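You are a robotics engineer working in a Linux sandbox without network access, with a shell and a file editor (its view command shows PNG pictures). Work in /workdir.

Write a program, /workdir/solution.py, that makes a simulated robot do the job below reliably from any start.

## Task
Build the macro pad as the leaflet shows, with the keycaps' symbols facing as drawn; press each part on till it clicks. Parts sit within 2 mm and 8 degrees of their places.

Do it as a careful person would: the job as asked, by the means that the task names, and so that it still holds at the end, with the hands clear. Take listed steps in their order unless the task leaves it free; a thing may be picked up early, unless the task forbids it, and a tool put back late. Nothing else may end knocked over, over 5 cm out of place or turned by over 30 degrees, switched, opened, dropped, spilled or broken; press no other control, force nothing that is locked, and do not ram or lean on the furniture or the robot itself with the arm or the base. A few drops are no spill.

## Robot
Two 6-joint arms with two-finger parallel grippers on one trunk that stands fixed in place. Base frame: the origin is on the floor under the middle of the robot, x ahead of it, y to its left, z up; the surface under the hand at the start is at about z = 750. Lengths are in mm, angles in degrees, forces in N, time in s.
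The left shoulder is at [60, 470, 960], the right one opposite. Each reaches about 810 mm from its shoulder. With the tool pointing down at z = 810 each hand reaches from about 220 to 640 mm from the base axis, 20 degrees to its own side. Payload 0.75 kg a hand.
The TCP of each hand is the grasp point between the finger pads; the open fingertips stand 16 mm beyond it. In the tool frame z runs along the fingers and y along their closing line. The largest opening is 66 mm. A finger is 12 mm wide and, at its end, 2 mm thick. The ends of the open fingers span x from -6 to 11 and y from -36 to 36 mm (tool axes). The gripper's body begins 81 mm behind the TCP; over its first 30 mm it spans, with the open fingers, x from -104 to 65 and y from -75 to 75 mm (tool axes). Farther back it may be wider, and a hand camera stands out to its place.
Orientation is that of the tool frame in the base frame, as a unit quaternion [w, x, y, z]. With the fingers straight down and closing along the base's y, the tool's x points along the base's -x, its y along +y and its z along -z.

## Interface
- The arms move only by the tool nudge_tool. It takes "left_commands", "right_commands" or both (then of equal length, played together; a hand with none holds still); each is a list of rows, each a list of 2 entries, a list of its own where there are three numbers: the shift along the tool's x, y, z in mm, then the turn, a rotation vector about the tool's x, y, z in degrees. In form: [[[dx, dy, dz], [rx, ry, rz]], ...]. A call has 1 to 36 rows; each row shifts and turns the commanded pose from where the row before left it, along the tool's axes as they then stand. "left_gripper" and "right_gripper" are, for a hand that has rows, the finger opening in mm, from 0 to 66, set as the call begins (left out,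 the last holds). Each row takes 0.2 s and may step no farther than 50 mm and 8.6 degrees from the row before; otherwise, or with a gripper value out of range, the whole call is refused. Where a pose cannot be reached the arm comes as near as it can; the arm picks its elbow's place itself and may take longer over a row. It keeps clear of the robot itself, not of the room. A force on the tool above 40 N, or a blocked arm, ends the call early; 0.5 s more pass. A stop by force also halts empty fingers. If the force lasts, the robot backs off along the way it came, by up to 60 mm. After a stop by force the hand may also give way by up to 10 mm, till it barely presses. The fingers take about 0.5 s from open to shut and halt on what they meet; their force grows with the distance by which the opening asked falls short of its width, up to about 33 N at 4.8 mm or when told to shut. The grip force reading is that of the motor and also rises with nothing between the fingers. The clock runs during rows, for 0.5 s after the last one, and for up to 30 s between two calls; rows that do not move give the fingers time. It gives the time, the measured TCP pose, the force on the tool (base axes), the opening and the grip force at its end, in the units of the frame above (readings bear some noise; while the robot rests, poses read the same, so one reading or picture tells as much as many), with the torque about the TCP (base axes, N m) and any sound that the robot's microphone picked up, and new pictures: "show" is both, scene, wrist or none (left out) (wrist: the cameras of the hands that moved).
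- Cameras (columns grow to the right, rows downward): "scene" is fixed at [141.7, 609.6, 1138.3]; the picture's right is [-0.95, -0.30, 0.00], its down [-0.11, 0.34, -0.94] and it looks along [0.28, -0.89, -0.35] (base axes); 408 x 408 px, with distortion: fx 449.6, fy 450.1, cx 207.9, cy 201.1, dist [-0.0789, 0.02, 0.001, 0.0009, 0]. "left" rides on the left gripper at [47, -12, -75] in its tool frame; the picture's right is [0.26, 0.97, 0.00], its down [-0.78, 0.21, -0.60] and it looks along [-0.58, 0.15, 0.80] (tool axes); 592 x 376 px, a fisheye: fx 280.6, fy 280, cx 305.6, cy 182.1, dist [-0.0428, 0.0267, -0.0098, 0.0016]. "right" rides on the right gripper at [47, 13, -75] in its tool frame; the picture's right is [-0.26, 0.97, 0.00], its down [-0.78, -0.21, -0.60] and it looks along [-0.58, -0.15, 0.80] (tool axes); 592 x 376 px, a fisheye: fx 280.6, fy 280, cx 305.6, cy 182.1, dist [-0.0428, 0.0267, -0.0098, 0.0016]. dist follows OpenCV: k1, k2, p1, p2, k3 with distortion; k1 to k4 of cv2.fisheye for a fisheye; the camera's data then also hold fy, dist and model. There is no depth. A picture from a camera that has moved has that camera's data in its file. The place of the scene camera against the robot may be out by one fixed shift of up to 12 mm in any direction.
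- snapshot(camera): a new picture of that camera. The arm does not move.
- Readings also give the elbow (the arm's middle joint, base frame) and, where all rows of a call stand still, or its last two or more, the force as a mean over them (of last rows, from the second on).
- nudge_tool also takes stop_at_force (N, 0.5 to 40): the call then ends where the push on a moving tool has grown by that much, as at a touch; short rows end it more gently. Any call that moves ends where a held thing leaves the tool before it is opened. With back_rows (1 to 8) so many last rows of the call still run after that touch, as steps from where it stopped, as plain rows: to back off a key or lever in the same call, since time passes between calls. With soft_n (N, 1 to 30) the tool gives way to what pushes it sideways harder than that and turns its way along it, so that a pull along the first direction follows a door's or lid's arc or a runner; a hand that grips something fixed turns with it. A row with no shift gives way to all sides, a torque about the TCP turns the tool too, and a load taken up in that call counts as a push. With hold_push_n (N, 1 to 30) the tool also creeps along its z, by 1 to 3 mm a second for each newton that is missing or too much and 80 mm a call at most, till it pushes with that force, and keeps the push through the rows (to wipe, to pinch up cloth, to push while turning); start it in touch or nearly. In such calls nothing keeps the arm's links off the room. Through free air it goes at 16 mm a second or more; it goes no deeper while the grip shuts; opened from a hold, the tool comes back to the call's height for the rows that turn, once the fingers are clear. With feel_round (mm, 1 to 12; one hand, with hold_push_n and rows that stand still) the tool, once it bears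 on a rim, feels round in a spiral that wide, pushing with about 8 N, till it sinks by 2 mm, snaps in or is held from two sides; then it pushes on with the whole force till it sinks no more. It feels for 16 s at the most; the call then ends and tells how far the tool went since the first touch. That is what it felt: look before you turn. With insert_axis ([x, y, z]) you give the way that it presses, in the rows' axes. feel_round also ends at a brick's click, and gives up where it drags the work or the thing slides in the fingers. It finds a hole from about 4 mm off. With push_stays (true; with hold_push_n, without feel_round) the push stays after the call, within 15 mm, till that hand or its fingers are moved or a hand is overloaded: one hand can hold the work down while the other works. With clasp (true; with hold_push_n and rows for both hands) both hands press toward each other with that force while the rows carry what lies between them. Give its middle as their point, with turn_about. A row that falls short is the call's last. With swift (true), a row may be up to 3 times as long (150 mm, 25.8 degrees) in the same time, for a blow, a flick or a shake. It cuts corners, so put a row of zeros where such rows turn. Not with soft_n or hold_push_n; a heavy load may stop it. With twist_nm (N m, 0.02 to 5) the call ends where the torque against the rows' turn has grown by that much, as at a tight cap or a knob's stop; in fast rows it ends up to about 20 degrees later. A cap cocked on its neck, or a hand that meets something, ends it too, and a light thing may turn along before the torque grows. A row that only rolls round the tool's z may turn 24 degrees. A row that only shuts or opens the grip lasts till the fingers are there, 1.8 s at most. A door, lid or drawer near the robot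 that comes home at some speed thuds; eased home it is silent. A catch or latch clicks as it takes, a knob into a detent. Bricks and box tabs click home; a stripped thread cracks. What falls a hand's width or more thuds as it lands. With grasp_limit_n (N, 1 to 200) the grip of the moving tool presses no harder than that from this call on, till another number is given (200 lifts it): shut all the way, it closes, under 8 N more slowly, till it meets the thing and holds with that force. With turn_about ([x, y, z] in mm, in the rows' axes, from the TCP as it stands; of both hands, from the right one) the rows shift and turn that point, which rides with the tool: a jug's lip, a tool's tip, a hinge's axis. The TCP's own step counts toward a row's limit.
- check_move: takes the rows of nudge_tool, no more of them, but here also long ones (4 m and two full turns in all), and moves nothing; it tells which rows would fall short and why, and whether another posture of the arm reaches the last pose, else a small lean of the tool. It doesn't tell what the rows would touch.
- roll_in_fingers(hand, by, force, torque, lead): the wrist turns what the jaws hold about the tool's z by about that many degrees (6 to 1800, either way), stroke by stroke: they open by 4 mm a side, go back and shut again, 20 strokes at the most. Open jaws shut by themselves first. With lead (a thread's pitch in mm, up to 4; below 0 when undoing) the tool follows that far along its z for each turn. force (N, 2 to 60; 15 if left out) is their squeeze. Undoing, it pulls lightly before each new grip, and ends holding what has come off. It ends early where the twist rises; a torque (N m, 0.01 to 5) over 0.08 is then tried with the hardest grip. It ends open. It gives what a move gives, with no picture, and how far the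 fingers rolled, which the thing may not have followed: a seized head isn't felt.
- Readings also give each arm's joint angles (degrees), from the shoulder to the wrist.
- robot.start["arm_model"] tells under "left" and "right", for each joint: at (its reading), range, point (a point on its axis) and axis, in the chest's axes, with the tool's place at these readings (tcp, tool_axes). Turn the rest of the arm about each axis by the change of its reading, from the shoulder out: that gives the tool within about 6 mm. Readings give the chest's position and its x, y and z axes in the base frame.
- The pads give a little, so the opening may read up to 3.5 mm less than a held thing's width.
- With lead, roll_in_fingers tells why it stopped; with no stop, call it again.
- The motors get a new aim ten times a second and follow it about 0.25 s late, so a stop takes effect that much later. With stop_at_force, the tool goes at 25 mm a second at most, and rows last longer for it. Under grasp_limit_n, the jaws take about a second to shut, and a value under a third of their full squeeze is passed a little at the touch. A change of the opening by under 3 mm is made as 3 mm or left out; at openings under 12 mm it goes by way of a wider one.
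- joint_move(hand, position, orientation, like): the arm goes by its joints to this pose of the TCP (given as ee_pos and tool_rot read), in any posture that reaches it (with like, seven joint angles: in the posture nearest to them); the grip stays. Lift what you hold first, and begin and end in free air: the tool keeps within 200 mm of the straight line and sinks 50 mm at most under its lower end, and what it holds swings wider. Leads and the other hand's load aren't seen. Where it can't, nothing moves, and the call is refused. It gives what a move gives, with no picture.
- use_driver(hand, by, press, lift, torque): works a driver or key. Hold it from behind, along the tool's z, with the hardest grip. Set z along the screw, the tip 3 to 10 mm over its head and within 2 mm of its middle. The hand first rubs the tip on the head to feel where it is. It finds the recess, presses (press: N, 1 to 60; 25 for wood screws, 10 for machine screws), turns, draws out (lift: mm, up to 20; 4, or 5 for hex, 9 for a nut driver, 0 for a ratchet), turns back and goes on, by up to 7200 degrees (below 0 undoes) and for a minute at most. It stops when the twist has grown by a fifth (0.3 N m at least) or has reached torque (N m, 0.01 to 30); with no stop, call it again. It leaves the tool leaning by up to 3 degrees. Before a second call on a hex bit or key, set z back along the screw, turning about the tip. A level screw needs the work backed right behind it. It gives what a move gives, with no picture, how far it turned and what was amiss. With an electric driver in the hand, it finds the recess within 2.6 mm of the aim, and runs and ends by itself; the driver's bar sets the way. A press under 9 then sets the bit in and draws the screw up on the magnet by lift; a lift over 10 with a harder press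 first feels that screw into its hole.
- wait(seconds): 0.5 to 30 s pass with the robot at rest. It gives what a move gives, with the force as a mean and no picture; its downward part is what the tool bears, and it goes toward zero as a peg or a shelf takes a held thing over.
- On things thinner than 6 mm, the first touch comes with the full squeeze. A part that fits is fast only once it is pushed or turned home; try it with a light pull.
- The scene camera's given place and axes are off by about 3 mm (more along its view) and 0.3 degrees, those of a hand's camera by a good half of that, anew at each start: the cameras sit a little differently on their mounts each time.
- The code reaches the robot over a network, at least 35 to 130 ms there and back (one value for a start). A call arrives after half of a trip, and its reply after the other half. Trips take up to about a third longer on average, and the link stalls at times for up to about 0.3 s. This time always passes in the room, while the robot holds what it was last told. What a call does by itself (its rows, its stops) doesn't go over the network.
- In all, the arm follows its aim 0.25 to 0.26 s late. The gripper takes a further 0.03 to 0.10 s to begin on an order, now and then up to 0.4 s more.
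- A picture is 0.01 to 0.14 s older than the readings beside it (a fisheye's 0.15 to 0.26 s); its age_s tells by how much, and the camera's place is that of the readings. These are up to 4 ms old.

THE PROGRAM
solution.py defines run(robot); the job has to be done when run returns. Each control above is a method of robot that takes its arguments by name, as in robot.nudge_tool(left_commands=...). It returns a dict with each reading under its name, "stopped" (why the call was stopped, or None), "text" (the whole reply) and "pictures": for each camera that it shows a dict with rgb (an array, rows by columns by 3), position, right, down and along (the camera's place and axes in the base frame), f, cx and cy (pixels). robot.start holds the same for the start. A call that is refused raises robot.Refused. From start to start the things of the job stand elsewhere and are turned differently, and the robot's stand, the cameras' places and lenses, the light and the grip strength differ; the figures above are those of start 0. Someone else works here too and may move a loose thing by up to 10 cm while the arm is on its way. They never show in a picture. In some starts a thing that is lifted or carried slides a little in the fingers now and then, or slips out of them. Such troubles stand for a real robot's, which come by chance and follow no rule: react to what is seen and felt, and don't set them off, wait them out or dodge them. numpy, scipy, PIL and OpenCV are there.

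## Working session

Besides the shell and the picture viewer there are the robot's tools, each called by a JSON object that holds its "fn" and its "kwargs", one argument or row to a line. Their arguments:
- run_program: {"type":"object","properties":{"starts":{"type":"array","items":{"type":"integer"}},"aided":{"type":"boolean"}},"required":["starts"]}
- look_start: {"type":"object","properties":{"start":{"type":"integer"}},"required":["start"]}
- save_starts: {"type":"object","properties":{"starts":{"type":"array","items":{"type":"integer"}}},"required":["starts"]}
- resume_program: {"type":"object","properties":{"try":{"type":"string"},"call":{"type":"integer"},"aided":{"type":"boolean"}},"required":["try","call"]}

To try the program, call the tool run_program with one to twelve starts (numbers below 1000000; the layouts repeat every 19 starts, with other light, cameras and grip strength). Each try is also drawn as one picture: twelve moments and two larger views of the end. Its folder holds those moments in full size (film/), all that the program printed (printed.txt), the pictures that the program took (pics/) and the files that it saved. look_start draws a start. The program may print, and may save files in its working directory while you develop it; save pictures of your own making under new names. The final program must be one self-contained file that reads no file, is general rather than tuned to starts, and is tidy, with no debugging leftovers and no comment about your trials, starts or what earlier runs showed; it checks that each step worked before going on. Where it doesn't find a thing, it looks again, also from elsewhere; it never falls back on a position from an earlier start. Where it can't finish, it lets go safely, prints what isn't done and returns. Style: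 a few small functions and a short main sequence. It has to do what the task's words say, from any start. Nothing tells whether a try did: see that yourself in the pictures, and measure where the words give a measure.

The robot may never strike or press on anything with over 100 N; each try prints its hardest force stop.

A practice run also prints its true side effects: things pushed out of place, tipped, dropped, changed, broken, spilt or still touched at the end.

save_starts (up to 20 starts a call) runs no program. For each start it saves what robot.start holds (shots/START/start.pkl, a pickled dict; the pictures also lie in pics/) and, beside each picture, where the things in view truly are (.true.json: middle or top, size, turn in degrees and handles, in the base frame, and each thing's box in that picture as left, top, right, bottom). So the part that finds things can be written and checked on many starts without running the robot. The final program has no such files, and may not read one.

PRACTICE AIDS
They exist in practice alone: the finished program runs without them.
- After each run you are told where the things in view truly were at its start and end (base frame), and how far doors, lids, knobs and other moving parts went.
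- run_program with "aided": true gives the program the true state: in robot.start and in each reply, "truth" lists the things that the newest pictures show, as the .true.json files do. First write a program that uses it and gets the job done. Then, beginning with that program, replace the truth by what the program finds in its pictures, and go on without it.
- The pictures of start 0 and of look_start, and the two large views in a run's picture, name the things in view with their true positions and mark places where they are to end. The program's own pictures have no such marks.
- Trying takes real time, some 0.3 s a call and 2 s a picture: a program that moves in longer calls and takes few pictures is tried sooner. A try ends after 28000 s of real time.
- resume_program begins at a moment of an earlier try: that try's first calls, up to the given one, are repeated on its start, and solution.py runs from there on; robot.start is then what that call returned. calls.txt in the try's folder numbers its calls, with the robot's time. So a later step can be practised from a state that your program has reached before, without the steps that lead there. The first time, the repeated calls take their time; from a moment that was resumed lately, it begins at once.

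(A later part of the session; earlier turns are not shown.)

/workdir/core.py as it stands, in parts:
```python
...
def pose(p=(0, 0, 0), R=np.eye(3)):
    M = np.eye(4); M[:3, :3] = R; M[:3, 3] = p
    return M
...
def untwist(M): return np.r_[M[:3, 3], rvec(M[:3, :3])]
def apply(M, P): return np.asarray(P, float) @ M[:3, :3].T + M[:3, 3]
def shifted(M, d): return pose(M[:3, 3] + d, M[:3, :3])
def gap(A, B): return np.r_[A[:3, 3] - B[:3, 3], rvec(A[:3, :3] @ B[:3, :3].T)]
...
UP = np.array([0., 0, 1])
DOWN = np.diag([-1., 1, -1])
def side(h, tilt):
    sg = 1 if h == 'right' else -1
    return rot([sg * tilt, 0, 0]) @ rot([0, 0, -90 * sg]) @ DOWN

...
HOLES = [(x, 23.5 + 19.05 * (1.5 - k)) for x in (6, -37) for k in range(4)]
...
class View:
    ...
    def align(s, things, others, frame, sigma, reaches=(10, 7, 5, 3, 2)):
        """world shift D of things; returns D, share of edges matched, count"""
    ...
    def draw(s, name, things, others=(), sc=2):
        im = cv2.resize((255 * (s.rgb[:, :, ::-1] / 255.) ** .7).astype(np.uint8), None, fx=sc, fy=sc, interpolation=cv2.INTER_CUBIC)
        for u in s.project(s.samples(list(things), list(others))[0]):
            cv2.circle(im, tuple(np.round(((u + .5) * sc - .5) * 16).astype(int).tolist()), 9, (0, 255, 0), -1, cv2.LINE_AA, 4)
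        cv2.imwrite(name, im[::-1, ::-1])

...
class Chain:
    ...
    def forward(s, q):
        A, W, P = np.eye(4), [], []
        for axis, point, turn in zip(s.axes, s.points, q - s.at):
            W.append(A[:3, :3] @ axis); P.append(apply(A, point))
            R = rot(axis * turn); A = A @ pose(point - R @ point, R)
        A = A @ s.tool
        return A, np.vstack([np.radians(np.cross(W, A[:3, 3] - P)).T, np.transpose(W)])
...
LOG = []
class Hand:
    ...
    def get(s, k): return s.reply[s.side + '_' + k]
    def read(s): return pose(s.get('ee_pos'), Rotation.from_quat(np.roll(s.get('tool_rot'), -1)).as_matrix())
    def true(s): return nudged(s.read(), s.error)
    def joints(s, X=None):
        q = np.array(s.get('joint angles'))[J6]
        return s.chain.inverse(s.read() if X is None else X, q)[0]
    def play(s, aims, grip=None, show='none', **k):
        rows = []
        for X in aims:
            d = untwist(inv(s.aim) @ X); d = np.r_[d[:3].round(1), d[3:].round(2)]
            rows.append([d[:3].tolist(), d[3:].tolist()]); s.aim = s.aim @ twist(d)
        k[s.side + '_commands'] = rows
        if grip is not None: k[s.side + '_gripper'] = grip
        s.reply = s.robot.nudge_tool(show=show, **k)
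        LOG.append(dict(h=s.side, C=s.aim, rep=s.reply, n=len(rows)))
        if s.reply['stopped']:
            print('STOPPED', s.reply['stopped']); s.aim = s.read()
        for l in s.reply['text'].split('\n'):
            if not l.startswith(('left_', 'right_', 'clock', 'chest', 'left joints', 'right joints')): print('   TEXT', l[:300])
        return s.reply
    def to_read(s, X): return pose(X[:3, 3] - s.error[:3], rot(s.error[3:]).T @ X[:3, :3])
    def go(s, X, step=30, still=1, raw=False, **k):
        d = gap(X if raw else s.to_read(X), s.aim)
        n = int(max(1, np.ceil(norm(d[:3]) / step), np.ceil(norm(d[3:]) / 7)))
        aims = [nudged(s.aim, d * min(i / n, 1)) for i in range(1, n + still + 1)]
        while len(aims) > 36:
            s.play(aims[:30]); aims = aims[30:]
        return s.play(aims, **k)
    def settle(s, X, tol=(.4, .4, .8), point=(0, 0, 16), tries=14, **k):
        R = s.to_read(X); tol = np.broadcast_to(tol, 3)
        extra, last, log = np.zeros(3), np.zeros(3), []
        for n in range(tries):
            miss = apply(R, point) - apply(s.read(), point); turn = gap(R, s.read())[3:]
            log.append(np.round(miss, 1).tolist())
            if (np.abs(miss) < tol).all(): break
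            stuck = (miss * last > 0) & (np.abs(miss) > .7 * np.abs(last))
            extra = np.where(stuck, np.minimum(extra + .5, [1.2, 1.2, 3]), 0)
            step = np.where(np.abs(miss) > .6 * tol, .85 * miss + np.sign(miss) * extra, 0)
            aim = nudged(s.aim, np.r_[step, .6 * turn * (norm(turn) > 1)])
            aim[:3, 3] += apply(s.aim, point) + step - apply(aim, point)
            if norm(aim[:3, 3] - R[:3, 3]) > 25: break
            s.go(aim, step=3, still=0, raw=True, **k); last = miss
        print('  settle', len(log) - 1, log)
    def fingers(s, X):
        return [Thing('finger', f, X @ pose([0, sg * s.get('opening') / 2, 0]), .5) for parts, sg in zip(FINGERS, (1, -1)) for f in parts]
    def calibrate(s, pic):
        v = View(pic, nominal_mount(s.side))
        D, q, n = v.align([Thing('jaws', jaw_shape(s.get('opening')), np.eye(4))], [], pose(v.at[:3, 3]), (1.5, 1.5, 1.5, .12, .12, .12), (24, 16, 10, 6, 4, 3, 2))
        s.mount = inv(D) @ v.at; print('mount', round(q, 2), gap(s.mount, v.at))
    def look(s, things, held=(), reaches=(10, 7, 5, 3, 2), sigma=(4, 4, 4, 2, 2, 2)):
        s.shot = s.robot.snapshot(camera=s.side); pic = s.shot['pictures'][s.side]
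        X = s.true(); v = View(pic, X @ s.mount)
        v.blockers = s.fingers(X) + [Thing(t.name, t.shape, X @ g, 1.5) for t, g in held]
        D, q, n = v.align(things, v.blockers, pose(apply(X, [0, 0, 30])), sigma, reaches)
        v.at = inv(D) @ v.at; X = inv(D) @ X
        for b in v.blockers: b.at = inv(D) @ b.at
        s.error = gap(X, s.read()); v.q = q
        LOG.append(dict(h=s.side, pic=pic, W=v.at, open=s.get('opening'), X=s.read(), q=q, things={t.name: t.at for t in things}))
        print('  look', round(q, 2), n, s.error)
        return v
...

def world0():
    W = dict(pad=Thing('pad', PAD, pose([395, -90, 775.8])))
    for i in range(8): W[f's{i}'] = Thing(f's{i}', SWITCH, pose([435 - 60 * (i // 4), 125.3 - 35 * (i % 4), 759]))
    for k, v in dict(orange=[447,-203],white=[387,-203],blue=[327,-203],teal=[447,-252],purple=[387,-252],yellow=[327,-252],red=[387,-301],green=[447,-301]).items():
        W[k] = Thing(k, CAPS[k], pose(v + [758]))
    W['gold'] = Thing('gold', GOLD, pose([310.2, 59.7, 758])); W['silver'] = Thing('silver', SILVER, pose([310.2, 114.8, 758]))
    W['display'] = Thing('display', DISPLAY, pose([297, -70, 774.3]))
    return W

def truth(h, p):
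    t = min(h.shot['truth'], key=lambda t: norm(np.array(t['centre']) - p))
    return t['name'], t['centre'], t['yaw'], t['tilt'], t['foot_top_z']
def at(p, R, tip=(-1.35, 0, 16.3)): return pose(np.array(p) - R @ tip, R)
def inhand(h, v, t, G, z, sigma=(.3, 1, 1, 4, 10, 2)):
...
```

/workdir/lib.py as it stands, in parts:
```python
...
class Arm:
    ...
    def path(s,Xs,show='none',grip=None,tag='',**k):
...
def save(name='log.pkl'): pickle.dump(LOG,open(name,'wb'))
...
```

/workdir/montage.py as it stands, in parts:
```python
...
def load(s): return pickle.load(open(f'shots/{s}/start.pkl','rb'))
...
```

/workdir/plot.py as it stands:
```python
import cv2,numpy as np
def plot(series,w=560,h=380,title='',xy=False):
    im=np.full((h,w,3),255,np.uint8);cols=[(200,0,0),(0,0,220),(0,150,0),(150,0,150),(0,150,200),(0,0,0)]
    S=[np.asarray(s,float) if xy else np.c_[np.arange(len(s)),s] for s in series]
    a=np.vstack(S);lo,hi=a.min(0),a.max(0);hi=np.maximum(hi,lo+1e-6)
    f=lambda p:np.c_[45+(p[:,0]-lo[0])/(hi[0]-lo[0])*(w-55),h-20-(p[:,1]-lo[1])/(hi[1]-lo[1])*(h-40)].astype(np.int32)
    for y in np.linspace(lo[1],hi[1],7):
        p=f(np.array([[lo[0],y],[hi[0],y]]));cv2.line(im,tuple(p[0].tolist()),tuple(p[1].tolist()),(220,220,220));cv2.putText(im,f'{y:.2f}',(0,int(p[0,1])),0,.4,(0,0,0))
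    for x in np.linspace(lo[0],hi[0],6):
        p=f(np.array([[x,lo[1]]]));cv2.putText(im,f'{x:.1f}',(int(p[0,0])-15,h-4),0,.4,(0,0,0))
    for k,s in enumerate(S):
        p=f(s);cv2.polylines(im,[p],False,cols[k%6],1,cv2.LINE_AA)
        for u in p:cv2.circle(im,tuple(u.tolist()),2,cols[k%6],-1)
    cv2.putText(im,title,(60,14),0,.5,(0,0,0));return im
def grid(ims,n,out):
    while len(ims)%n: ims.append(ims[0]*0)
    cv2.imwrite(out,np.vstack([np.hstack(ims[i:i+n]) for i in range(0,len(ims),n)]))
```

```bash
cd /workdir && python -c "
import numpy as np
for r,ks in ((7,(0,3,5)),(5,(1,4))):
  o=np.load(f'runs/019_start{r}/o.npy')
  for a in o[list(ks)]:
    for b in a: print('miss %5.1f %5.1f %5.1f | e %5.2f %5.2f %5.2f | lag %5.2f %5.2f %5.2f | mid %5.2f %5.2f %5.2f'%tuple(b))
    print()
"
```

```text
miss  -2.9   0.3 -12.0 | e  0.17  1.21 -0.14 | lag  0.08 -0.25  1.47 | mid  0.08 -1.18  1.63
miss  -0.1  -0.5  -7.9 | e  0.04  1.06 -0.55 | lag  0.13  0.22  0.61 | mid  0.02 -0.70  0.84
miss   0.8  -0.9  -4.4 | e  0.01  0.74 -0.57 | lag  0.10  0.26  0.28 | mid  0.02 -0.67  0.58
miss   1.6  -1.3  -1.0 | e -0.01  0.44 -0.59 | lag  0.01  0.07  0.06 | mid  0.02 -0.78  0.36
miss   0.6  -0.4  -2.4 | e -0.02  0.41 -0.33 | lag -0.03  0.05  0.03 | mid  0.02 -0.78  0.33
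miss   0.2   0.3  -3.0 | e -0.04  0.36 -0.15 | lag -0.06  0.01  0.12 | mid  0.02 -0.78  0.38
miss  -0.6   0.8  -3.2 | e -0.02  0.25  0.08 | lag -0.08 -0.15  0.50 | mid  0.02 -0.96  0.63
miss  -0.3   0.7  -2.7 | e -0.03  0.23  0.03 | lag -0.05 -0.23  0.77 | mid  0.02 -0.96  0.53
miss   0.0   0.4  -1.6 | e -0.03  0.15 -0.01 | lag -0.06 -0.24  0.48 | mid  0.02 -0.96  0.32
miss   0.2   0.3  -1.8 | e -0.04  0.21 -0.08 | lag -0.13 -0.30  0.37 | mid  0.02 -0.96  0.53
miss   0.0   0.4  -1.8 | e -0.03  0.18 -0.03 | lag -0.09 -0.30  0.39 | mid  0.02 -0.96  0.62
miss  -0.1   0.4  -1.8 | e -0.02  0.17 -0.01 | lag -0.09 -0.29  0.46 | mid  0.02 -0.96  0.62

miss  -1.1   1.5 -12.5 | e -0.06  1.49 -0.26 | lag -0.10  0.23  0.60 | mid -0.11 -0.59  0.39
miss  -1.0   1.0  -7.1 | e -0.02  0.81 -0.08 | lag -0.17  0.33 -0.01 | mid -0.06 -0.48  0.29
miss   0.9  -0.8  -2.9 | e  0.01  0.55 -0.42 | lag -0.13  0.15  0.16 | mid -0.06 -0.59  0.39
miss   0.1  -0.3  -2.7 | e  0.02  0.41 -0.21 | lag -0.01  0.13  0.17 | mid -0.06 -0.65  0.44
miss  -0.1  -0.1  -2.7 | e  0.02  0.37 -0.14 | lag  0.01  0.08  0.20 | mid -0.06 -0.65  0.47
miss  -0.2  -0.1  -2.7 | e  0.02  0.36 -0.13 | lag  0.01  0.09  0.22 | mid -0.06 -0.65  0.47
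miss  -0.3   0.0  -2.7 | e  0.01  0.35 -0.11 | lag  0.02  0.13  0.11 | mid -0.06 -0.65  0.07
miss  -1.8   1.1  -4.5 | e  0.02  0.37  0.19 | lag  0.02  0.05  0.23 | mid -0.06 -0.65  0.35
miss  -1.1   1.4  -3.5 | e -0.05  0.26  0.19 | lag -0.01  0.08  0.38 | mid -0.06 -0.65  0.19
miss  -1.0   1.4  -3.3 | e -0.06  0.24  0.19 | lag -0.19  0.01  0.47 | mid -0.06 -0.65  0.19
miss  -1.7   0.1  -2.9 | e  0.10  0.25  0.11 | lag -0.03 -0.02  0.51 | mid  0.05 -0.65  0.21
miss  -1.5  -0.1  -2.5 | e  0.10  0.23  0.07 | lag  0.21  0.02  0.37 | mid  0.06 -0.65  0.12

miss  -0.9   0.3 -11.8 | e  0.04  1.36 -0.61 | lag -0.01 -0.06  0.87 | mid  0.01 -1.06  0.66
miss  -0.6  -0.1  -6.2 | e  0.04  0.74 -0.38 | lag  0.13 -0.09  0.19 | mid  0.01 -1.08  0.49
miss  -1.3   0.8  -5.5 | e  0.03  0.40  0.11 | lag  0.12 -0.51  1.00 | mid  0.01 -1.34  0.98
miss  -0.7   0.0  -3.5 | e  0.04  0.37 -0.13 | lag  0.09 -0.60  1.27 | mid  0.01 -1.50  0.98
miss  -1.7   0.5  -4.4 | e  0.08  0.28  0.18 | lag  0.16 -0.71  0.99 | mid  0.01 -1.63  1.16
miss  -0.5  -1.4   2.5 | e  0.11 -0.16 -0.10 | lag  0.12 -0.92  0.47 | mid  0.01 -1.81  0.57
miss  -0.1   0.2  -3.0 | e -0.01  0.35 -0.16 | lag  0.14 -2.21  0.61 | mid  0.01 -1.44  0.78
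miss  -1.1   0.2  -4.3 | e  0.06  0.38 -0.01 | lag -0.01 -0.57  0.68 | mid  0.01 -1.44  0.90
miss  -0.8  -0.5  -1.7 | e  0.08  0.20 -0.10 | lag  0.13 -0.51  0.22 | mid  0.01 -0.28  0.31
miss   0.0  -1.0   2.8 | e  0.05 -0.21 -0.07 | lag  0.15  0.01  0.18 | mid  0.01 -0.71  0.41
miss   0.2  -0.7   0.0 | e  0.02  0.14 -0.25 | lag  0.19 -1.53  0.84 | mid  0.04 -1.80  0.85
miss  -1.4   1.1  -4.1 | e  0.03  0.17  0.32 | lag  0.12 -1.08  1.10 | mid  0.04 -1.80  1.18

miss  -0.6   1.7 -14.7 | e -0.05  1.55 -0.33 | lag -0.12  0.42  0.50 | mid -0.13 -0.52  0.29
miss  -0.7  -0.4  -5.2 | e  0.07  0.66 -0.31 | lag -0.12  0.36 -0.21 | mid -0.04 -0.56  0.09
miss  -0.8  -0.2  -5.1 | e  0.07  0.62 -0.24 | lag  0.12  0.51 -0.25 | mid -0.03 -0.43  0.05
miss  -0.9  -0.2  -3.1 | e  0.07  0.35 -0.10 | lag  0.13  0.37 -0.15 | mid -0.02 -0.51  0.11
miss  -1.0   0.0  -3.1 | e  0.07  0.31 -0.04 | lag  0.13  0.34 -0.08 | mid -0.02 -0.51  0.18
miss  -1.2  -0.2  -2.6 | e  0.10  0.26 -0.03 | lag  0.13  0.33 -0.03 | mid -0.02 -0.51  0.18
miss  -1.3   0.2  -2.3 | e  0.08  0.16  0.09 | lag  0.09  0.29  0.05 | mid -0.04 -0.51  0.18
miss  -0.4   0.3  -2.1 | e  0.02  0.19  0.00 | lag  0.10  0.14  0.68 | mid -0.04 -0.68  0.66
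miss  -0.3   0.2  -1.9 | e  0.02  0.19 -0.02 | lag -0.00  0.12  0.60 | mid -0.04 -0.68  0.44
miss  -0.2  -0.6  -1.2 | e  0.05  0.21 -0.17 | lag  0.01  0.02  0.47 | mid -0.04 -0.82  0.64
miss  -0.0  -0.6  -1.1 | e  0.03  0.21 -0.19 | lag  0.06 -0.01  0.25 | mid -0.04 -0.82  0.55
miss   0.3   0.5  -2.1 | e -0.05  0.22 -0.05 | lag  0.01  0.07  0.13 | mid -0.04  0.27  0.12

miss  -0.8   2.3 -14.9 | e -0.18  1.91 -0.34 | lag -0.05  0.56  0.39 | mid  0.01 -0.20  0.18
miss   0.3   0.7  -6.3 | e -0.08  0.90 -0.30 | lag -0.16  0.70 -0.32 | mid -0.01 -0.06 -0.02
miss  -0.1   0.3  -1.0 | e -0.03  0.11  0.00 | lag -0.05  0.25 -0.06 | mid  0.06 -0.33  0.14
miss  -0.2   0.7  -1.1 | e -0.06  0.08  0.07 | lag -0.03  0.28  0.14 | mid  0.06 -0.33  0.14
miss  -0.6  -0.3  -0.7 | e  0.07  0.08  0.01 | lag  0.12  0.24  0.28 | mid  0.18 -0.33  0.04
miss  -0.1  -0.8   0.2 | e  0.09  0.03 -0.09 | lag  0.34  0.24 -0.08 | mid  0.19 -0.33 -0.21
miss   1.0   0.0   0.7 | e -0.06 -0.02 -0.11 | lag  0.10 -0.05 -0.49 | mid  0.05 -0.33 -0.21
miss  -0.8   1.3  -2.5 | e -0.08  0.19  0.16 | lag -0.15 -0.43  0.11 | mid  0.00  0.06  0.16
miss  -0.7   1.4   0.3 | e -0.10 -0.22  0.32 | lag -0.13  0.39  0.40 | mid  0.00 -0.19  0.12
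miss   1.1  -0.5   2.8 | e -0.02 -0.29 -0.07 | lag -0.06 -0.96  0.17 | mid  0.05 -1.11 -0.03
miss  -1.2   0.1  -2.5 | e  0.06  0.25  0.05 | lag -0.00 -1.27 -0.15 | mid  0.05 -0.75  0.08
miss  -0.3   1.1  -3.0 | e -0.10  0.33  0.03 | lag  0.09  0.01  0.29 | mid -0.02 -0.75  0.08
```

```bash
cd /workdir && cat > solution.py <<'EOF'
import sys,pickle,time
sys.path.insert(0,'/workdir')
from core import *
def run(robot):
    r=Hand(robot,'right');l=Hand(robot,'left');out=[]
    X={l:pose([420,60,850],side('left',30)),r:pose([420,-150,850],side('right',30))}
    l.go(pose([300,250,970],DOWN));r.go(X[r],grip=20);l.go(X[l],grip=20)
    u=float(np.degrees(.001))
    def step(k):
        rep=robot.nudge_tool(left_commands=[[[0,0,0],[0,0,u*k]]],right_commands=[[[0,0,0],[0,u*k,0]]])
        return [rep[h+'_joint angles']+rep[h+'_ee_pos']+rep[h+'_tool_rot'] for h in('left','right')]
    for n in range(3):
        step(-20);step(20)
        out.append([step(1) for i in range(50)]);step(-50)
    np.save('o.npy',out)
EOF
```

```text
(no output)
```

{"fn": "run_program", "kwargs": {
  "starts": [0]
}}

```text
start 0: the program ran to its end; ended at 144 s after 162 calls; force stops 0; side effects: none; picture: runs/020_start0/film.png
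truly, at the start (base frame, mm): key switch middle [435.0, 125.0, 768.0], turned -90.0 degrees; key switch middle [435.0, 90.0, 768.0], turned -90.0 degrees; key switch middle [435.0, 55.0, 768.0], turned -90.0 degrees; key switch middle [435.0, 20.0, 768.0], turned -90.0 degrees; key switch middle [375.0, 125.0, 768.0], turned -90.0 degrees; key switch middle [375.0, 90.0, 768.0], turned -90.0 degrees; key switch middle [375.0, 55.0, 768.0], turned -90.0 degrees; key switch middle [375.0, 20.0, 768.0], turned -90.0 degrees; red keycap middle [387.0, -301.0, 764.0], turned -90.0 degrees; orange keycap middle [447.0, -203.0, 764.0], turned -90.0 degrees; yellow keycap middle [327.0, -252.0, 764.0], turned -90.0 degrees; green keycap middle [447.0, -301.0, 764.0], turned -90.0 degrees; teal keycap middle [447.0, -252.0, 764.0], turned -90.0 degrees; blue keycap middle [327.0, -203.0, 764.0], turned -90.0 degrees; purple keycap middle [387.0, -252.0, 764.0], turned -90.0 degrees; white keycap middle [387.0, -203.0, 764.0], turned -90.0 degrees
truly, at the end (base frame, mm): key switch middle [435.0, 125.0, 768.0], turned -90.0 degrees; key switch middle [435.0, 90.0, 768.0], turned -90.0 degrees; key switch middle [435.0, 55.0, 768.0], turned -90.0 degrees; key switch middle [435.0, 20.0, 768.0], turned -90.0 degrees; key switch middle [375.0, 125.0, 768.0], turned -90.0 degrees; key switch middle [375.0, 90.0, 768.0], turned -90.0 degrees; key switch middle [375.0, 55.0, 768.0], turned -90.0 degrees; key switch middle [375.0, 20.0, 768.0], turned -90.0 degrees; red keycap middle [387.0, -301.0, 764.0], turned -90.0 degrees; orange keycap middle [447.0, -203.0, 764.0], turned -90.0 degrees; yellow keycap middle [327.0, -252.0, 764.0], turned -90.0 degrees; green keycap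 middle [447.0, -301.0, 764.0], turned -90.0 degrees; teal keycap middle [447.0, -252.0, 764.0], turned -90.0 degrees; blue keycap middle [327.0, -203.0, 764.0], turned -90.0 degrees; purple keycap middle [387.0, -252.0, 764.0], turned -90.0 degrees; white keycap middle [387.0, -203.0, 764.0], turned -90.0 degrees
```

```bash
cd /workdir && python -c "
from plot import *
o=np.load('runs/020_start0/o.npy');ims=[]
for h in (0,1):
  for j in (1,3,4,5,6,9):
    ims.append(plot([o[k,:,h,j] for k in range(3)],title=f'arm {h} col {j}',w=500,h=300))
grid(ims,3,'v/hyst.png')"
```

```text
(no output)
```

View /workdir/v/hyst.png

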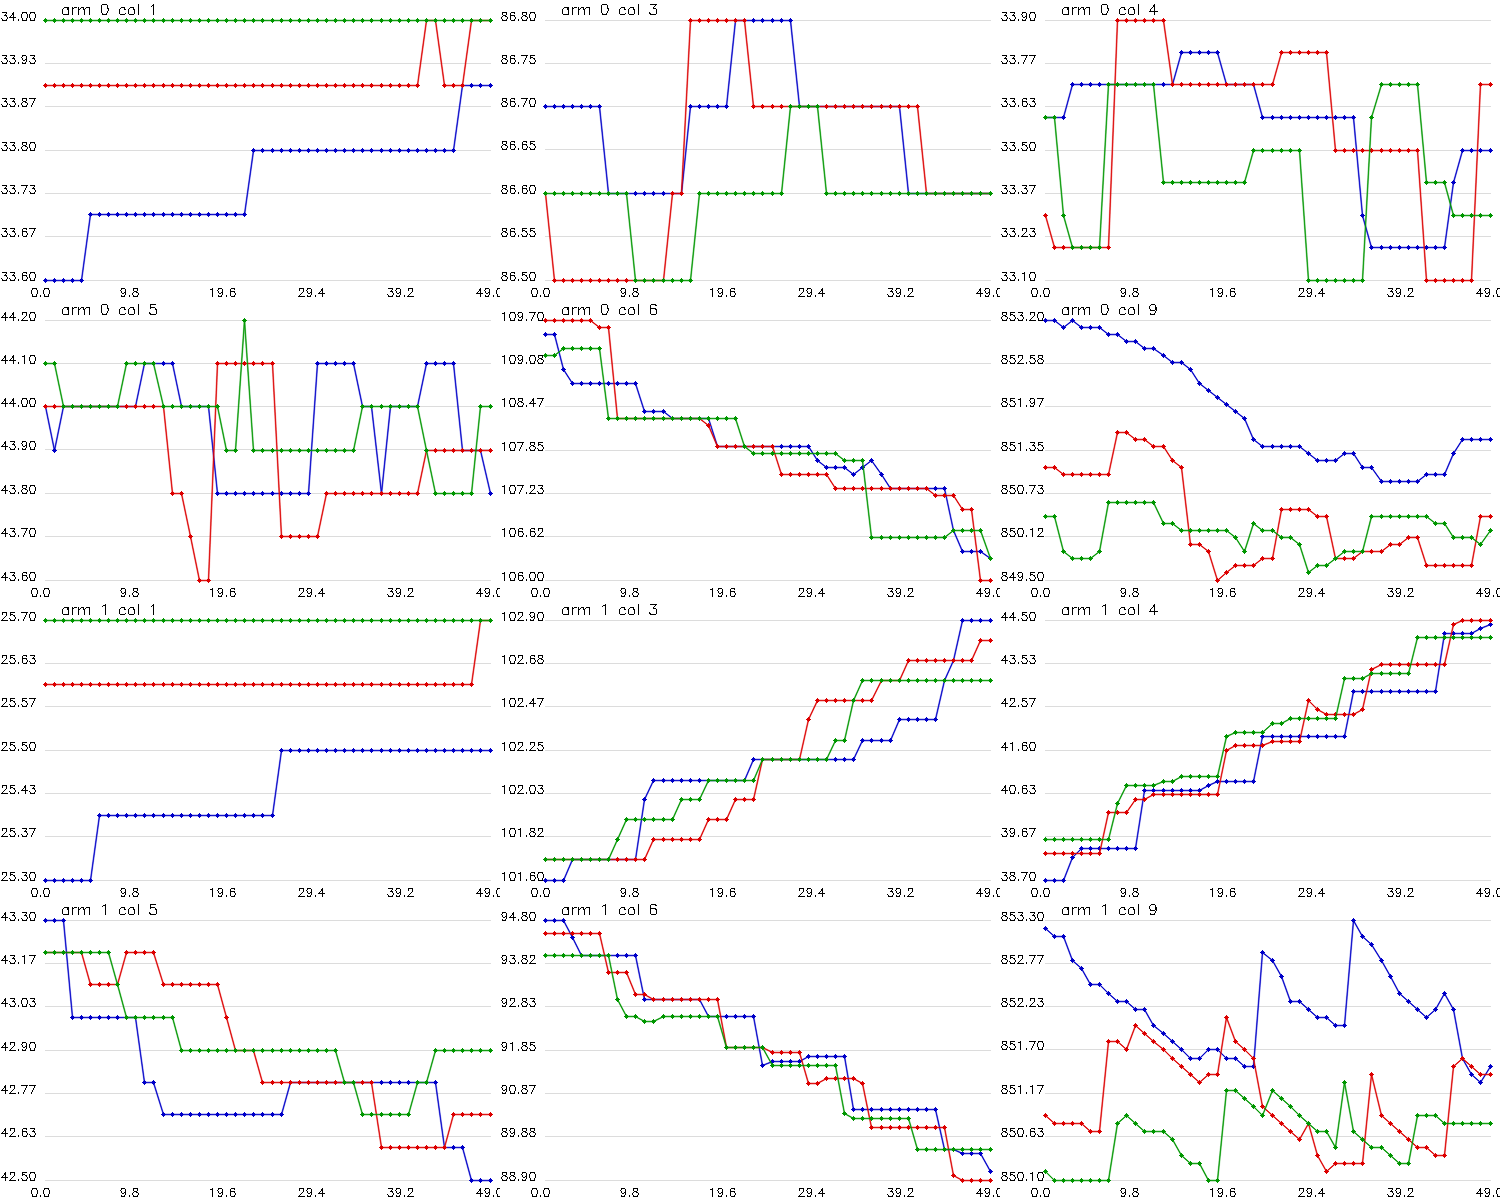

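```bash
cd /workdir && sed -i 's/d = np.r_\[d\[:3\].round(1), d\[3:\].round(2)\]$/d = np.r_[d[:3].round(1), d[3:].round(2) * (norm(d[3:]) > .05)]/' core.py && grep -n "round(2)" core.py; cat > solution.py <<'EOF'
import sys,pickle,time
sys.path.insert(0,'/workdir')
from core import *
def run(robot):
    r=Hand(robot,'right');l=Hand(robot,'left');out={l.side:[],r.side:[]};rng=np.random.default_rng(0)
    dx=robot.start['truth'][0]['centre'];v=0 if dx[:2]==[435,125] else 1
    X={l:pose([450,-40,850] if v else [430,90,850],side('left',30)),r:pose([380,-280,850] if v else [440,-140,850],side('right',30))}
    l.go(pose([300,250,970],DOWN));r.go(X[r],grip=20);l.go(X[l],grip=20)
    q0={h:h.joints(h.aim) for h in X};A0={h:h.aim for h in X}
    Jw={h:inv(inv(h.chain.forward(q0[h])[1])[:3,:3]) for h in X}
    def both(dq):
        k={}
        for h in X:
            d=(h.aim[:3,:3].T@(A0[h][:3,3]+Jw[h]@dq-h.aim[:3,3])).round(1);h.aim=h.aim@pose(d)
            k[h.side+'_commands']=[[d.tolist(),[0,0,0]]]
        l.reply=r.reply=robot.nudge_tool(**k)
        for h in X: out[h.side].append(np.r_[h.joints(h.aim)-q0[h],h.joints()-q0[h],h.get('contact_force'),h.get('wrist_torque'),h.get('joint angles'),(h.read()-X[h])[:3,3],h.reply['clock']])
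    c=np.zeros(3);s=np.ones(3);lim=np.array([.5,1.4,.9])
    for i in range(170):
        c=c+s*lim*rng.choice([.04,.08,.15,.3],3)*(rng.random(3)<.8)
        s=np.where(np.abs(c)>lim,-np.sign(c),s)
        both(c)
    pickle.dump((out,{h.side:q0[h] for h in X}),open('o.pkl','wb'))
EOF
```

```text
214:            d = untwist(inv(s.aim) @ X); d = np.r_[d[:3].round(1), d[3:].round(2) * (norm(d[3:]) > .05)]
```

{"fn": "run_program", "kwargs": {
  "starts": [0,7],
  "aided": true
}}

```text
start 0: the program ran to its end; ended at 153 s after 173 calls; force stops 0; side effects: none; picture: runs/021_start0/film.png
truly, at the start (base frame, mm): key switch middle [435.0, 125.0, 768.0], turned -90.0 degrees; key switch middle [435.0, 90.0, 768.0], turned -90.0 degrees; key switch middle [435.0, 55.0, 768.0], turned -90.0 degrees; key switch middle [435.0, 20.0, 768.0], turned -90.0 degrees; key switch middle [375.0, 125.0, 768.0], turned -90.0 degrees; key switch middle [375.0, 90.0, 768.0], turned -90.0 degrees; key switch middle [375.0, 55.0, 768.0], turned -90.0 degrees; key switch middle [375.0, 20.0, 768.0], turned -90.0 degrees; red keycap middle [387.0, -301.0, 764.0], turned -90.0 degrees; orange keycap middle [447.0, -203.0, 764.0], turned -90.0 degrees; yellow keycap middle [327.0, -252.0, 764.0], turned -90.0 degrees; green keycap middle [447.0, -301.0, 764.0], turned -90.0 degrees; teal keycap middle [447.0, -252.0, 764.0], turned -90.0 degrees; blue keycap middle [327.0, -203.0, 764.0], turned -90.0 degrees; purple keycap middle [387.0, -252.0, 764.0], turned -90.0 degrees; white keycap middle [387.0, -203.0, 764.0], turned -90.0 degrees
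truly, at the end (base frame, mm): key switch middle [435.0, 125.0, 768.0], turned -90.0 degrees; key switch middle [435.0, 90.0, 768.0], turned -90.0 degrees; key switch middle [435.0, 55.0, 768.0], turned -90.0 degrees; key switch middle [435.0, 20.0, 768.0], turned -90.0 degrees; key switch middle [375.0, 125.0, 768.0], turned -90.0 degrees; key switch middle [375.0, 90.0, 768.0], turned -90.0 degrees; key switch middle [375.0, 55.0, 768.0], turned -90.0 degrees; key switch middle [375.0, 20.0, 768.0], turned -90.0 degrees; red keycap middle [387.0, -301.0, 764.0], turned -90.0 degrees; orange keycap middle [447.0, -203.0, 764.0], turned -90.0 degrees; yellow keycap middle [327.0, -252.0, 764.0], turned -90.0 degrees; green keycap middle [447.0, -301.0, 764.0], turned -90.0 degrees; teal keycap middle [447.0, -252.0, 764.0], turned -90.0 degrees; blue keycap middle [327.0, -203.0, 764.0], turned -90.0 degrees; purple keycap middle [387.0, -252.0, 764.0], turned -90.0 degrees; white keycap middle [387.0, -203.0, 764.0], turned -90.0 degrees

start 7: the program ran to its end; ended at 148 s after 173 calls; force stops 0; side effects: none; picture: runs/021_start7/film.png
truly, at the start (base frame, mm): key switch middle [435.0, 226.0, 768.0], turned -90.0 degrees; key switch middle [435.0, 191.0, 768.0], turned -90.0 degrees; key switch middle [435.0, 156.0, 768.0], turned -90.0 degrees; key switch middle [435.0, 121.0, 768.0], turned -90.0 degrees; key switch middle [375.0, 226.0, 768.0], turned -90.0 degrees; key switch middle [375.0, 191.0, 768.0], turned -90.0 degrees; key switch middle [375.0, 156.0, 768.0], turned -90.0 degrees; key switch middle [375.0, 121.0, 768.0], turned -90.0 degrees; red keycap middle [387.0, -201.0, 764.0], turned -90.0 degrees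; orange keycap middle [447.0, -103.0, 764.0], turned -90.0 degrees; yellow keycap middle [327.0, -152.0, 764.0], turned -90.0 degrees; green keycap middle [447.0, -201.0, 764.0], turned -90.0 degrees; teal keycap middle [447.0, -152.0, 764.0], turned -90.0 degrees; blue keycap middle [327.0, -103.0, 764.0], turned -90.0 degrees; purple keycap middle [387.0, -152.0, 764.0], turned -90.0 degrees; white keycap middle [387.0, -103.0, 764.0], turned -90.0 degrees
truly, at the end (base frame, mm): key switch middle [435.0, 226.0, 768.0], turned -90.0 degrees; key switch middle [435.0, 191.0, 768.0], turned -90.0 degrees; key switch middle [435.0, 156.0, 768.0], turned -90.0 degrees; key switch middle [435.0, 121.0, 768.0], turned -90.0 degrees; key switch middle [375.0, 226.0, 768.0], turned -90.0 degrees; key switch middle [375.0, 191.0, 768.0], turned -90.0 degrees; key switch middle [375.0, 156.0, 768.0], turned -90.0 degrees; key switch middle [375.0, 121.0, 768.0], turned -90.0 degrees; red keycap middle [387.0, -201.0, 764.0], turned -90.0 degrees; orange keycap middle [447.0, -103.0, 764.0], turned -90.0 degrees; yellow keycap middle [327.0, -152.0, 764.0], turned -90.0 degrees; green keycap middle [447.0, -201.0, 764.0], turned -90.0 degrees; teal keycap middle [447.0, -152.0, 764.0], turned -90.0 degrees; blue keycap middle [327.0, -103.0, 764.0], turned -90.0 degrees; purple keycap middle [387.0, -152.0, 764.0], turned -90.0 degrees; white keycap middle [387.0, -103.0, 764.0], turned -90.0 degrees
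```

```bash
cd /workdir && cat > t6.py <<'EOF'
from core import *
from plot import *
import pickle,sys
ims=[]
for run in ('021_start0','021_start7'):
    o,q0=pickle.load(open('runs/'+run+'/o.pkl','rb'))
    for h in o:
        e=np.array(o[h]);print(h,q0[h], (e[:,:6]-e[:,6:12]).mean(0),(e[:,:6]-e[:,6:12]).std(0))
        for j in range(5): ims.append(plot([e[:,[j,6+j]]],xy=True,title=f'{run} {h} J{j+1} q vs cmd',w=390,h=330))
grid(ims,5,'v/hyst.png')
EOF
python t6.py
```

```text
left [ 37.12  32.11  90.01  34.89  44.26 104.59] [ 0.05 -0.22  0.02 -0.51 -0.3   0.44] [0.18 0.62 0.34 0.16 0.2  0.19]
right [31.19 28.97 95.69 37.19 45.12 96.76] [-0.01 -0.26 -0.03 -0.39 -0.16  0.34] [0.15 0.6  0.36 0.18 0.23 0.21]
left [ 46.44  52.67  51.15  24.58  56.01 126.15] [-0.   -1.01  0.77  0.53 -0.66 -0.35] [0.15 0.71 0.35 0.17 0.31 0.23]
right [ 15.73  12.82 123.36  43.86  44.07  73.35] [-0.06  0.03 -0.21 -0.97 -0.19  0.72] [0.16 0.51 0.3  0.17 0.22 0.2 ]
```

View /workdir/v/hyst.png

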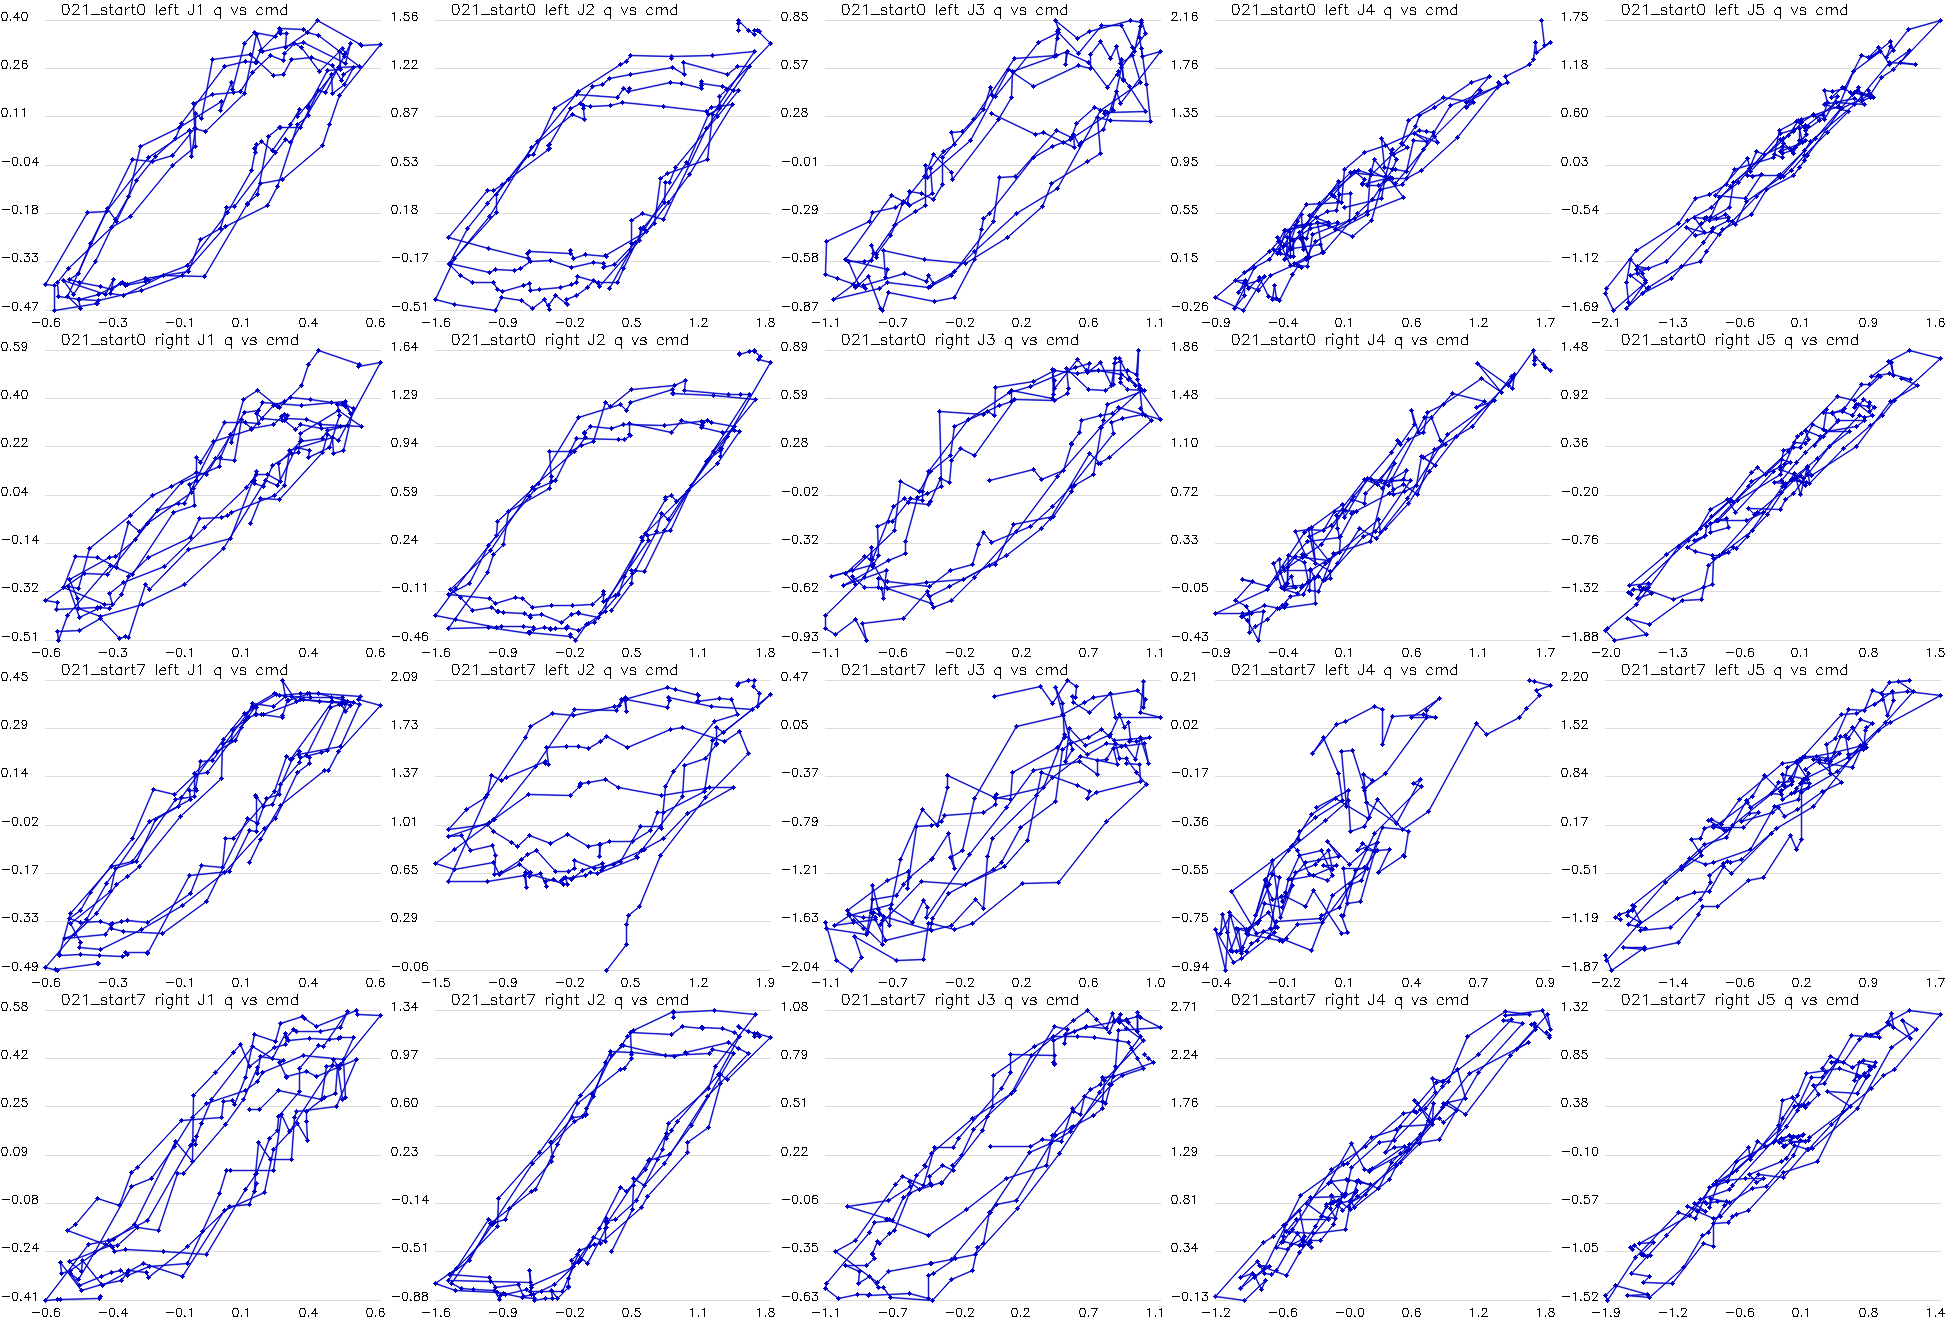

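```bash
cd /workdir && python - <<'EOF'
s=open('core.py').read()
a=s.index('    def settle(');b=s.index('    def fingers(')
s=s[:a]+'''    def shift(s, d, step=4, **k): return s.go(shifted(s.aim, d), step=step, still=0, raw=True, **k)
    def settle(s, X, tol=(.4, .4, .8), point=(0, 0, 16), tries=22):
        goal = apply(s.to_read(X), point); tol = np.broadcast_to(tol, 3); log = []; last = None
        for n in range(tries):
            miss = goal - apply(s.read(), point); log.append(np.round(miss, 1).tolist())
            if (np.abs(miss) < tol).all(): break
            if miss[2] < -2.5: step = np.r_[.7 * miss[:2], .6 * miss[2]]
            else: step = np.clip(.5 * miss + .7 * (miss - (miss if last is None else last)), -.6, .6)
            last = miss if miss[2] >= -2.5 else None
            s.shift(step)
        print('  settle', len(log) - 1, log[:2], log[-3:]); LOG.append(dict(settle=log))
'''+s[b:]
s=s.replace("def world0():","def world0(d=(0,0)):").replace("    return W\n","    for t in W.values(): t.at = shifted(t.at, [*d, 0])\n    return W\n")
s=s.replace("d = gap(X if raw else s.to_read(X), s.aim)\n","d = gap(X if raw else s.to_read(X), s.aim)\n        if norm(d[3:]) < .8: d[3:] = 0\n")
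open('core.py','w').write(s)
EOF
cat > solution.py <<'EOF'
import sys,pickle
sys.path.insert(0,'/workdir')
from core import *
def pick(l,W,k,depth,S,back,open_,zc):
    s=W[k];p=s.at[:3,3].copy()
    l.go(at(p+[0,0,60],S),grip=open_)
    l.go(at(p+[0,back,depth+14],S),step=10)
    v=l.look(list(W.values()))
    D,q,n=v.align([s],v.blockers,s.at,(2,2,.1,.1,.1,2),(5,3,2));p=(D@s.at)[:3,3].copy();s.at=pose(p)
    del W[k]
    l.settle(at(p+[0,back,depth],S),tol=(.3,1,.7))
    print('tip',apply(l.true(),[-1.35,0,16.3])-p)
    s.at=pose(p);G=inv(l.true())@s.at
    l.play([l.aim]*3,grip=0);print('opening',l.get('opening'),l.get('finger_force'))
    v=l.look(list(W.values()),[(s,G)]);G=inhand(l,v,s,G,zc)
    l.shift([0,0,55],step=8)
    return s,G
def place(l,W,s,G,S,seat,hover,zc,foot,off,F,feel):
    def over(z): return at(seat[:3,3]+[*off,z+foot],S,apply(G,[0,0,foot]))
    l.go(over(50));l.go(over(hover+10),step=8)
    v=l.look(list(W.values()),[(s,G)]);G=inhand(l,v,s,G,zc)
    v.draw(f'a{s.name}.png',[s]+list(W.values()),v.blockers[:4])
    l.settle(over(hover),point=apply(G,[0,0,foot]),tol=(.5,.5,.9))
    def rep(t): print(t,untwist(inv(seat)@l.true()@G@pose([0,0,foot]))-[0,0,foot,0,0,0],l.get('contact_force'),l.get('opening'),l.reply['clock'])
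    rep('hover')
    k=dict(feel_round=feel) if feel else {}
    l.play([l.aim]*(3 if feel else 20),hold_push_n=F,insert_axis=(l.aim[:3,:3].T@-UP).tolist(),**k);rep('pushed')
    l.play([l.aim]*2);rep('after')
    v=l.look(list(W.values()),[(s,G)]);G=inhand(l,v,s,G,zc)
    v.draw(f'b{s.name}.png',[s]+list(W.values()),v.blockers[:4])
    l.play([l.aim]*3,grip=l.get('opening')+10);rep('open')
    l.aim=l.read()
    l.shift([0,0,45],step=8);rep('up')
    s.at=seat;W[s.name]=s
    v=l.look(list(W.values()));print(truth(l,seat[:3,3]+[0,0,9]))
    v.draw(f'c{s.name}.png',list(W.values()),v.blockers[:4])
def run(robot):
  try:
    r=Hand(robot,'right');l=Hand(robot,'left');W=world0((0,101))
    l.error=np.array([2.5,1.5,2.6,-1,2.3,3.9]);r.error=np.array([1.5,1,3,1.5,0,-1])
    r.go(pose([300,-280,970],DOWN))
    S=side('left',30)
    l.go(pose([400,160,900],S))
    l.go(pose([400,160,840],S),grip=40,still=3,show='wrist');l.calibrate(l.reply['pictures']['left'])
    for i in range(3): v=l.look(list(W.values()),reaches=(30,22,15,10,7,5,3,2),sigma=(5,5,5,3,3,3))
    v.draw('first.png',list(W.values()))
    for i,(k,depth,off,F,feel) in enumerate([(3,9.5,(0,0),25,3),(2,9.5,(0,0),25,0),(1,9.5,(2,0),20,4)]):
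        print('=====',k,depth,off,F,feel)
        s,G=pick(l,W,f's{k}',depth,S,-3,24,8.6)
        place(l,W,s,G,S,W['pad'].at@pose([*HOLES[3-i],-8]),6.5,8.6,3,off,F,feel)
  finally:
    pickle.dump(LOG,open('log.pkl','wb'))
EOF
```

```text
(no output)
```

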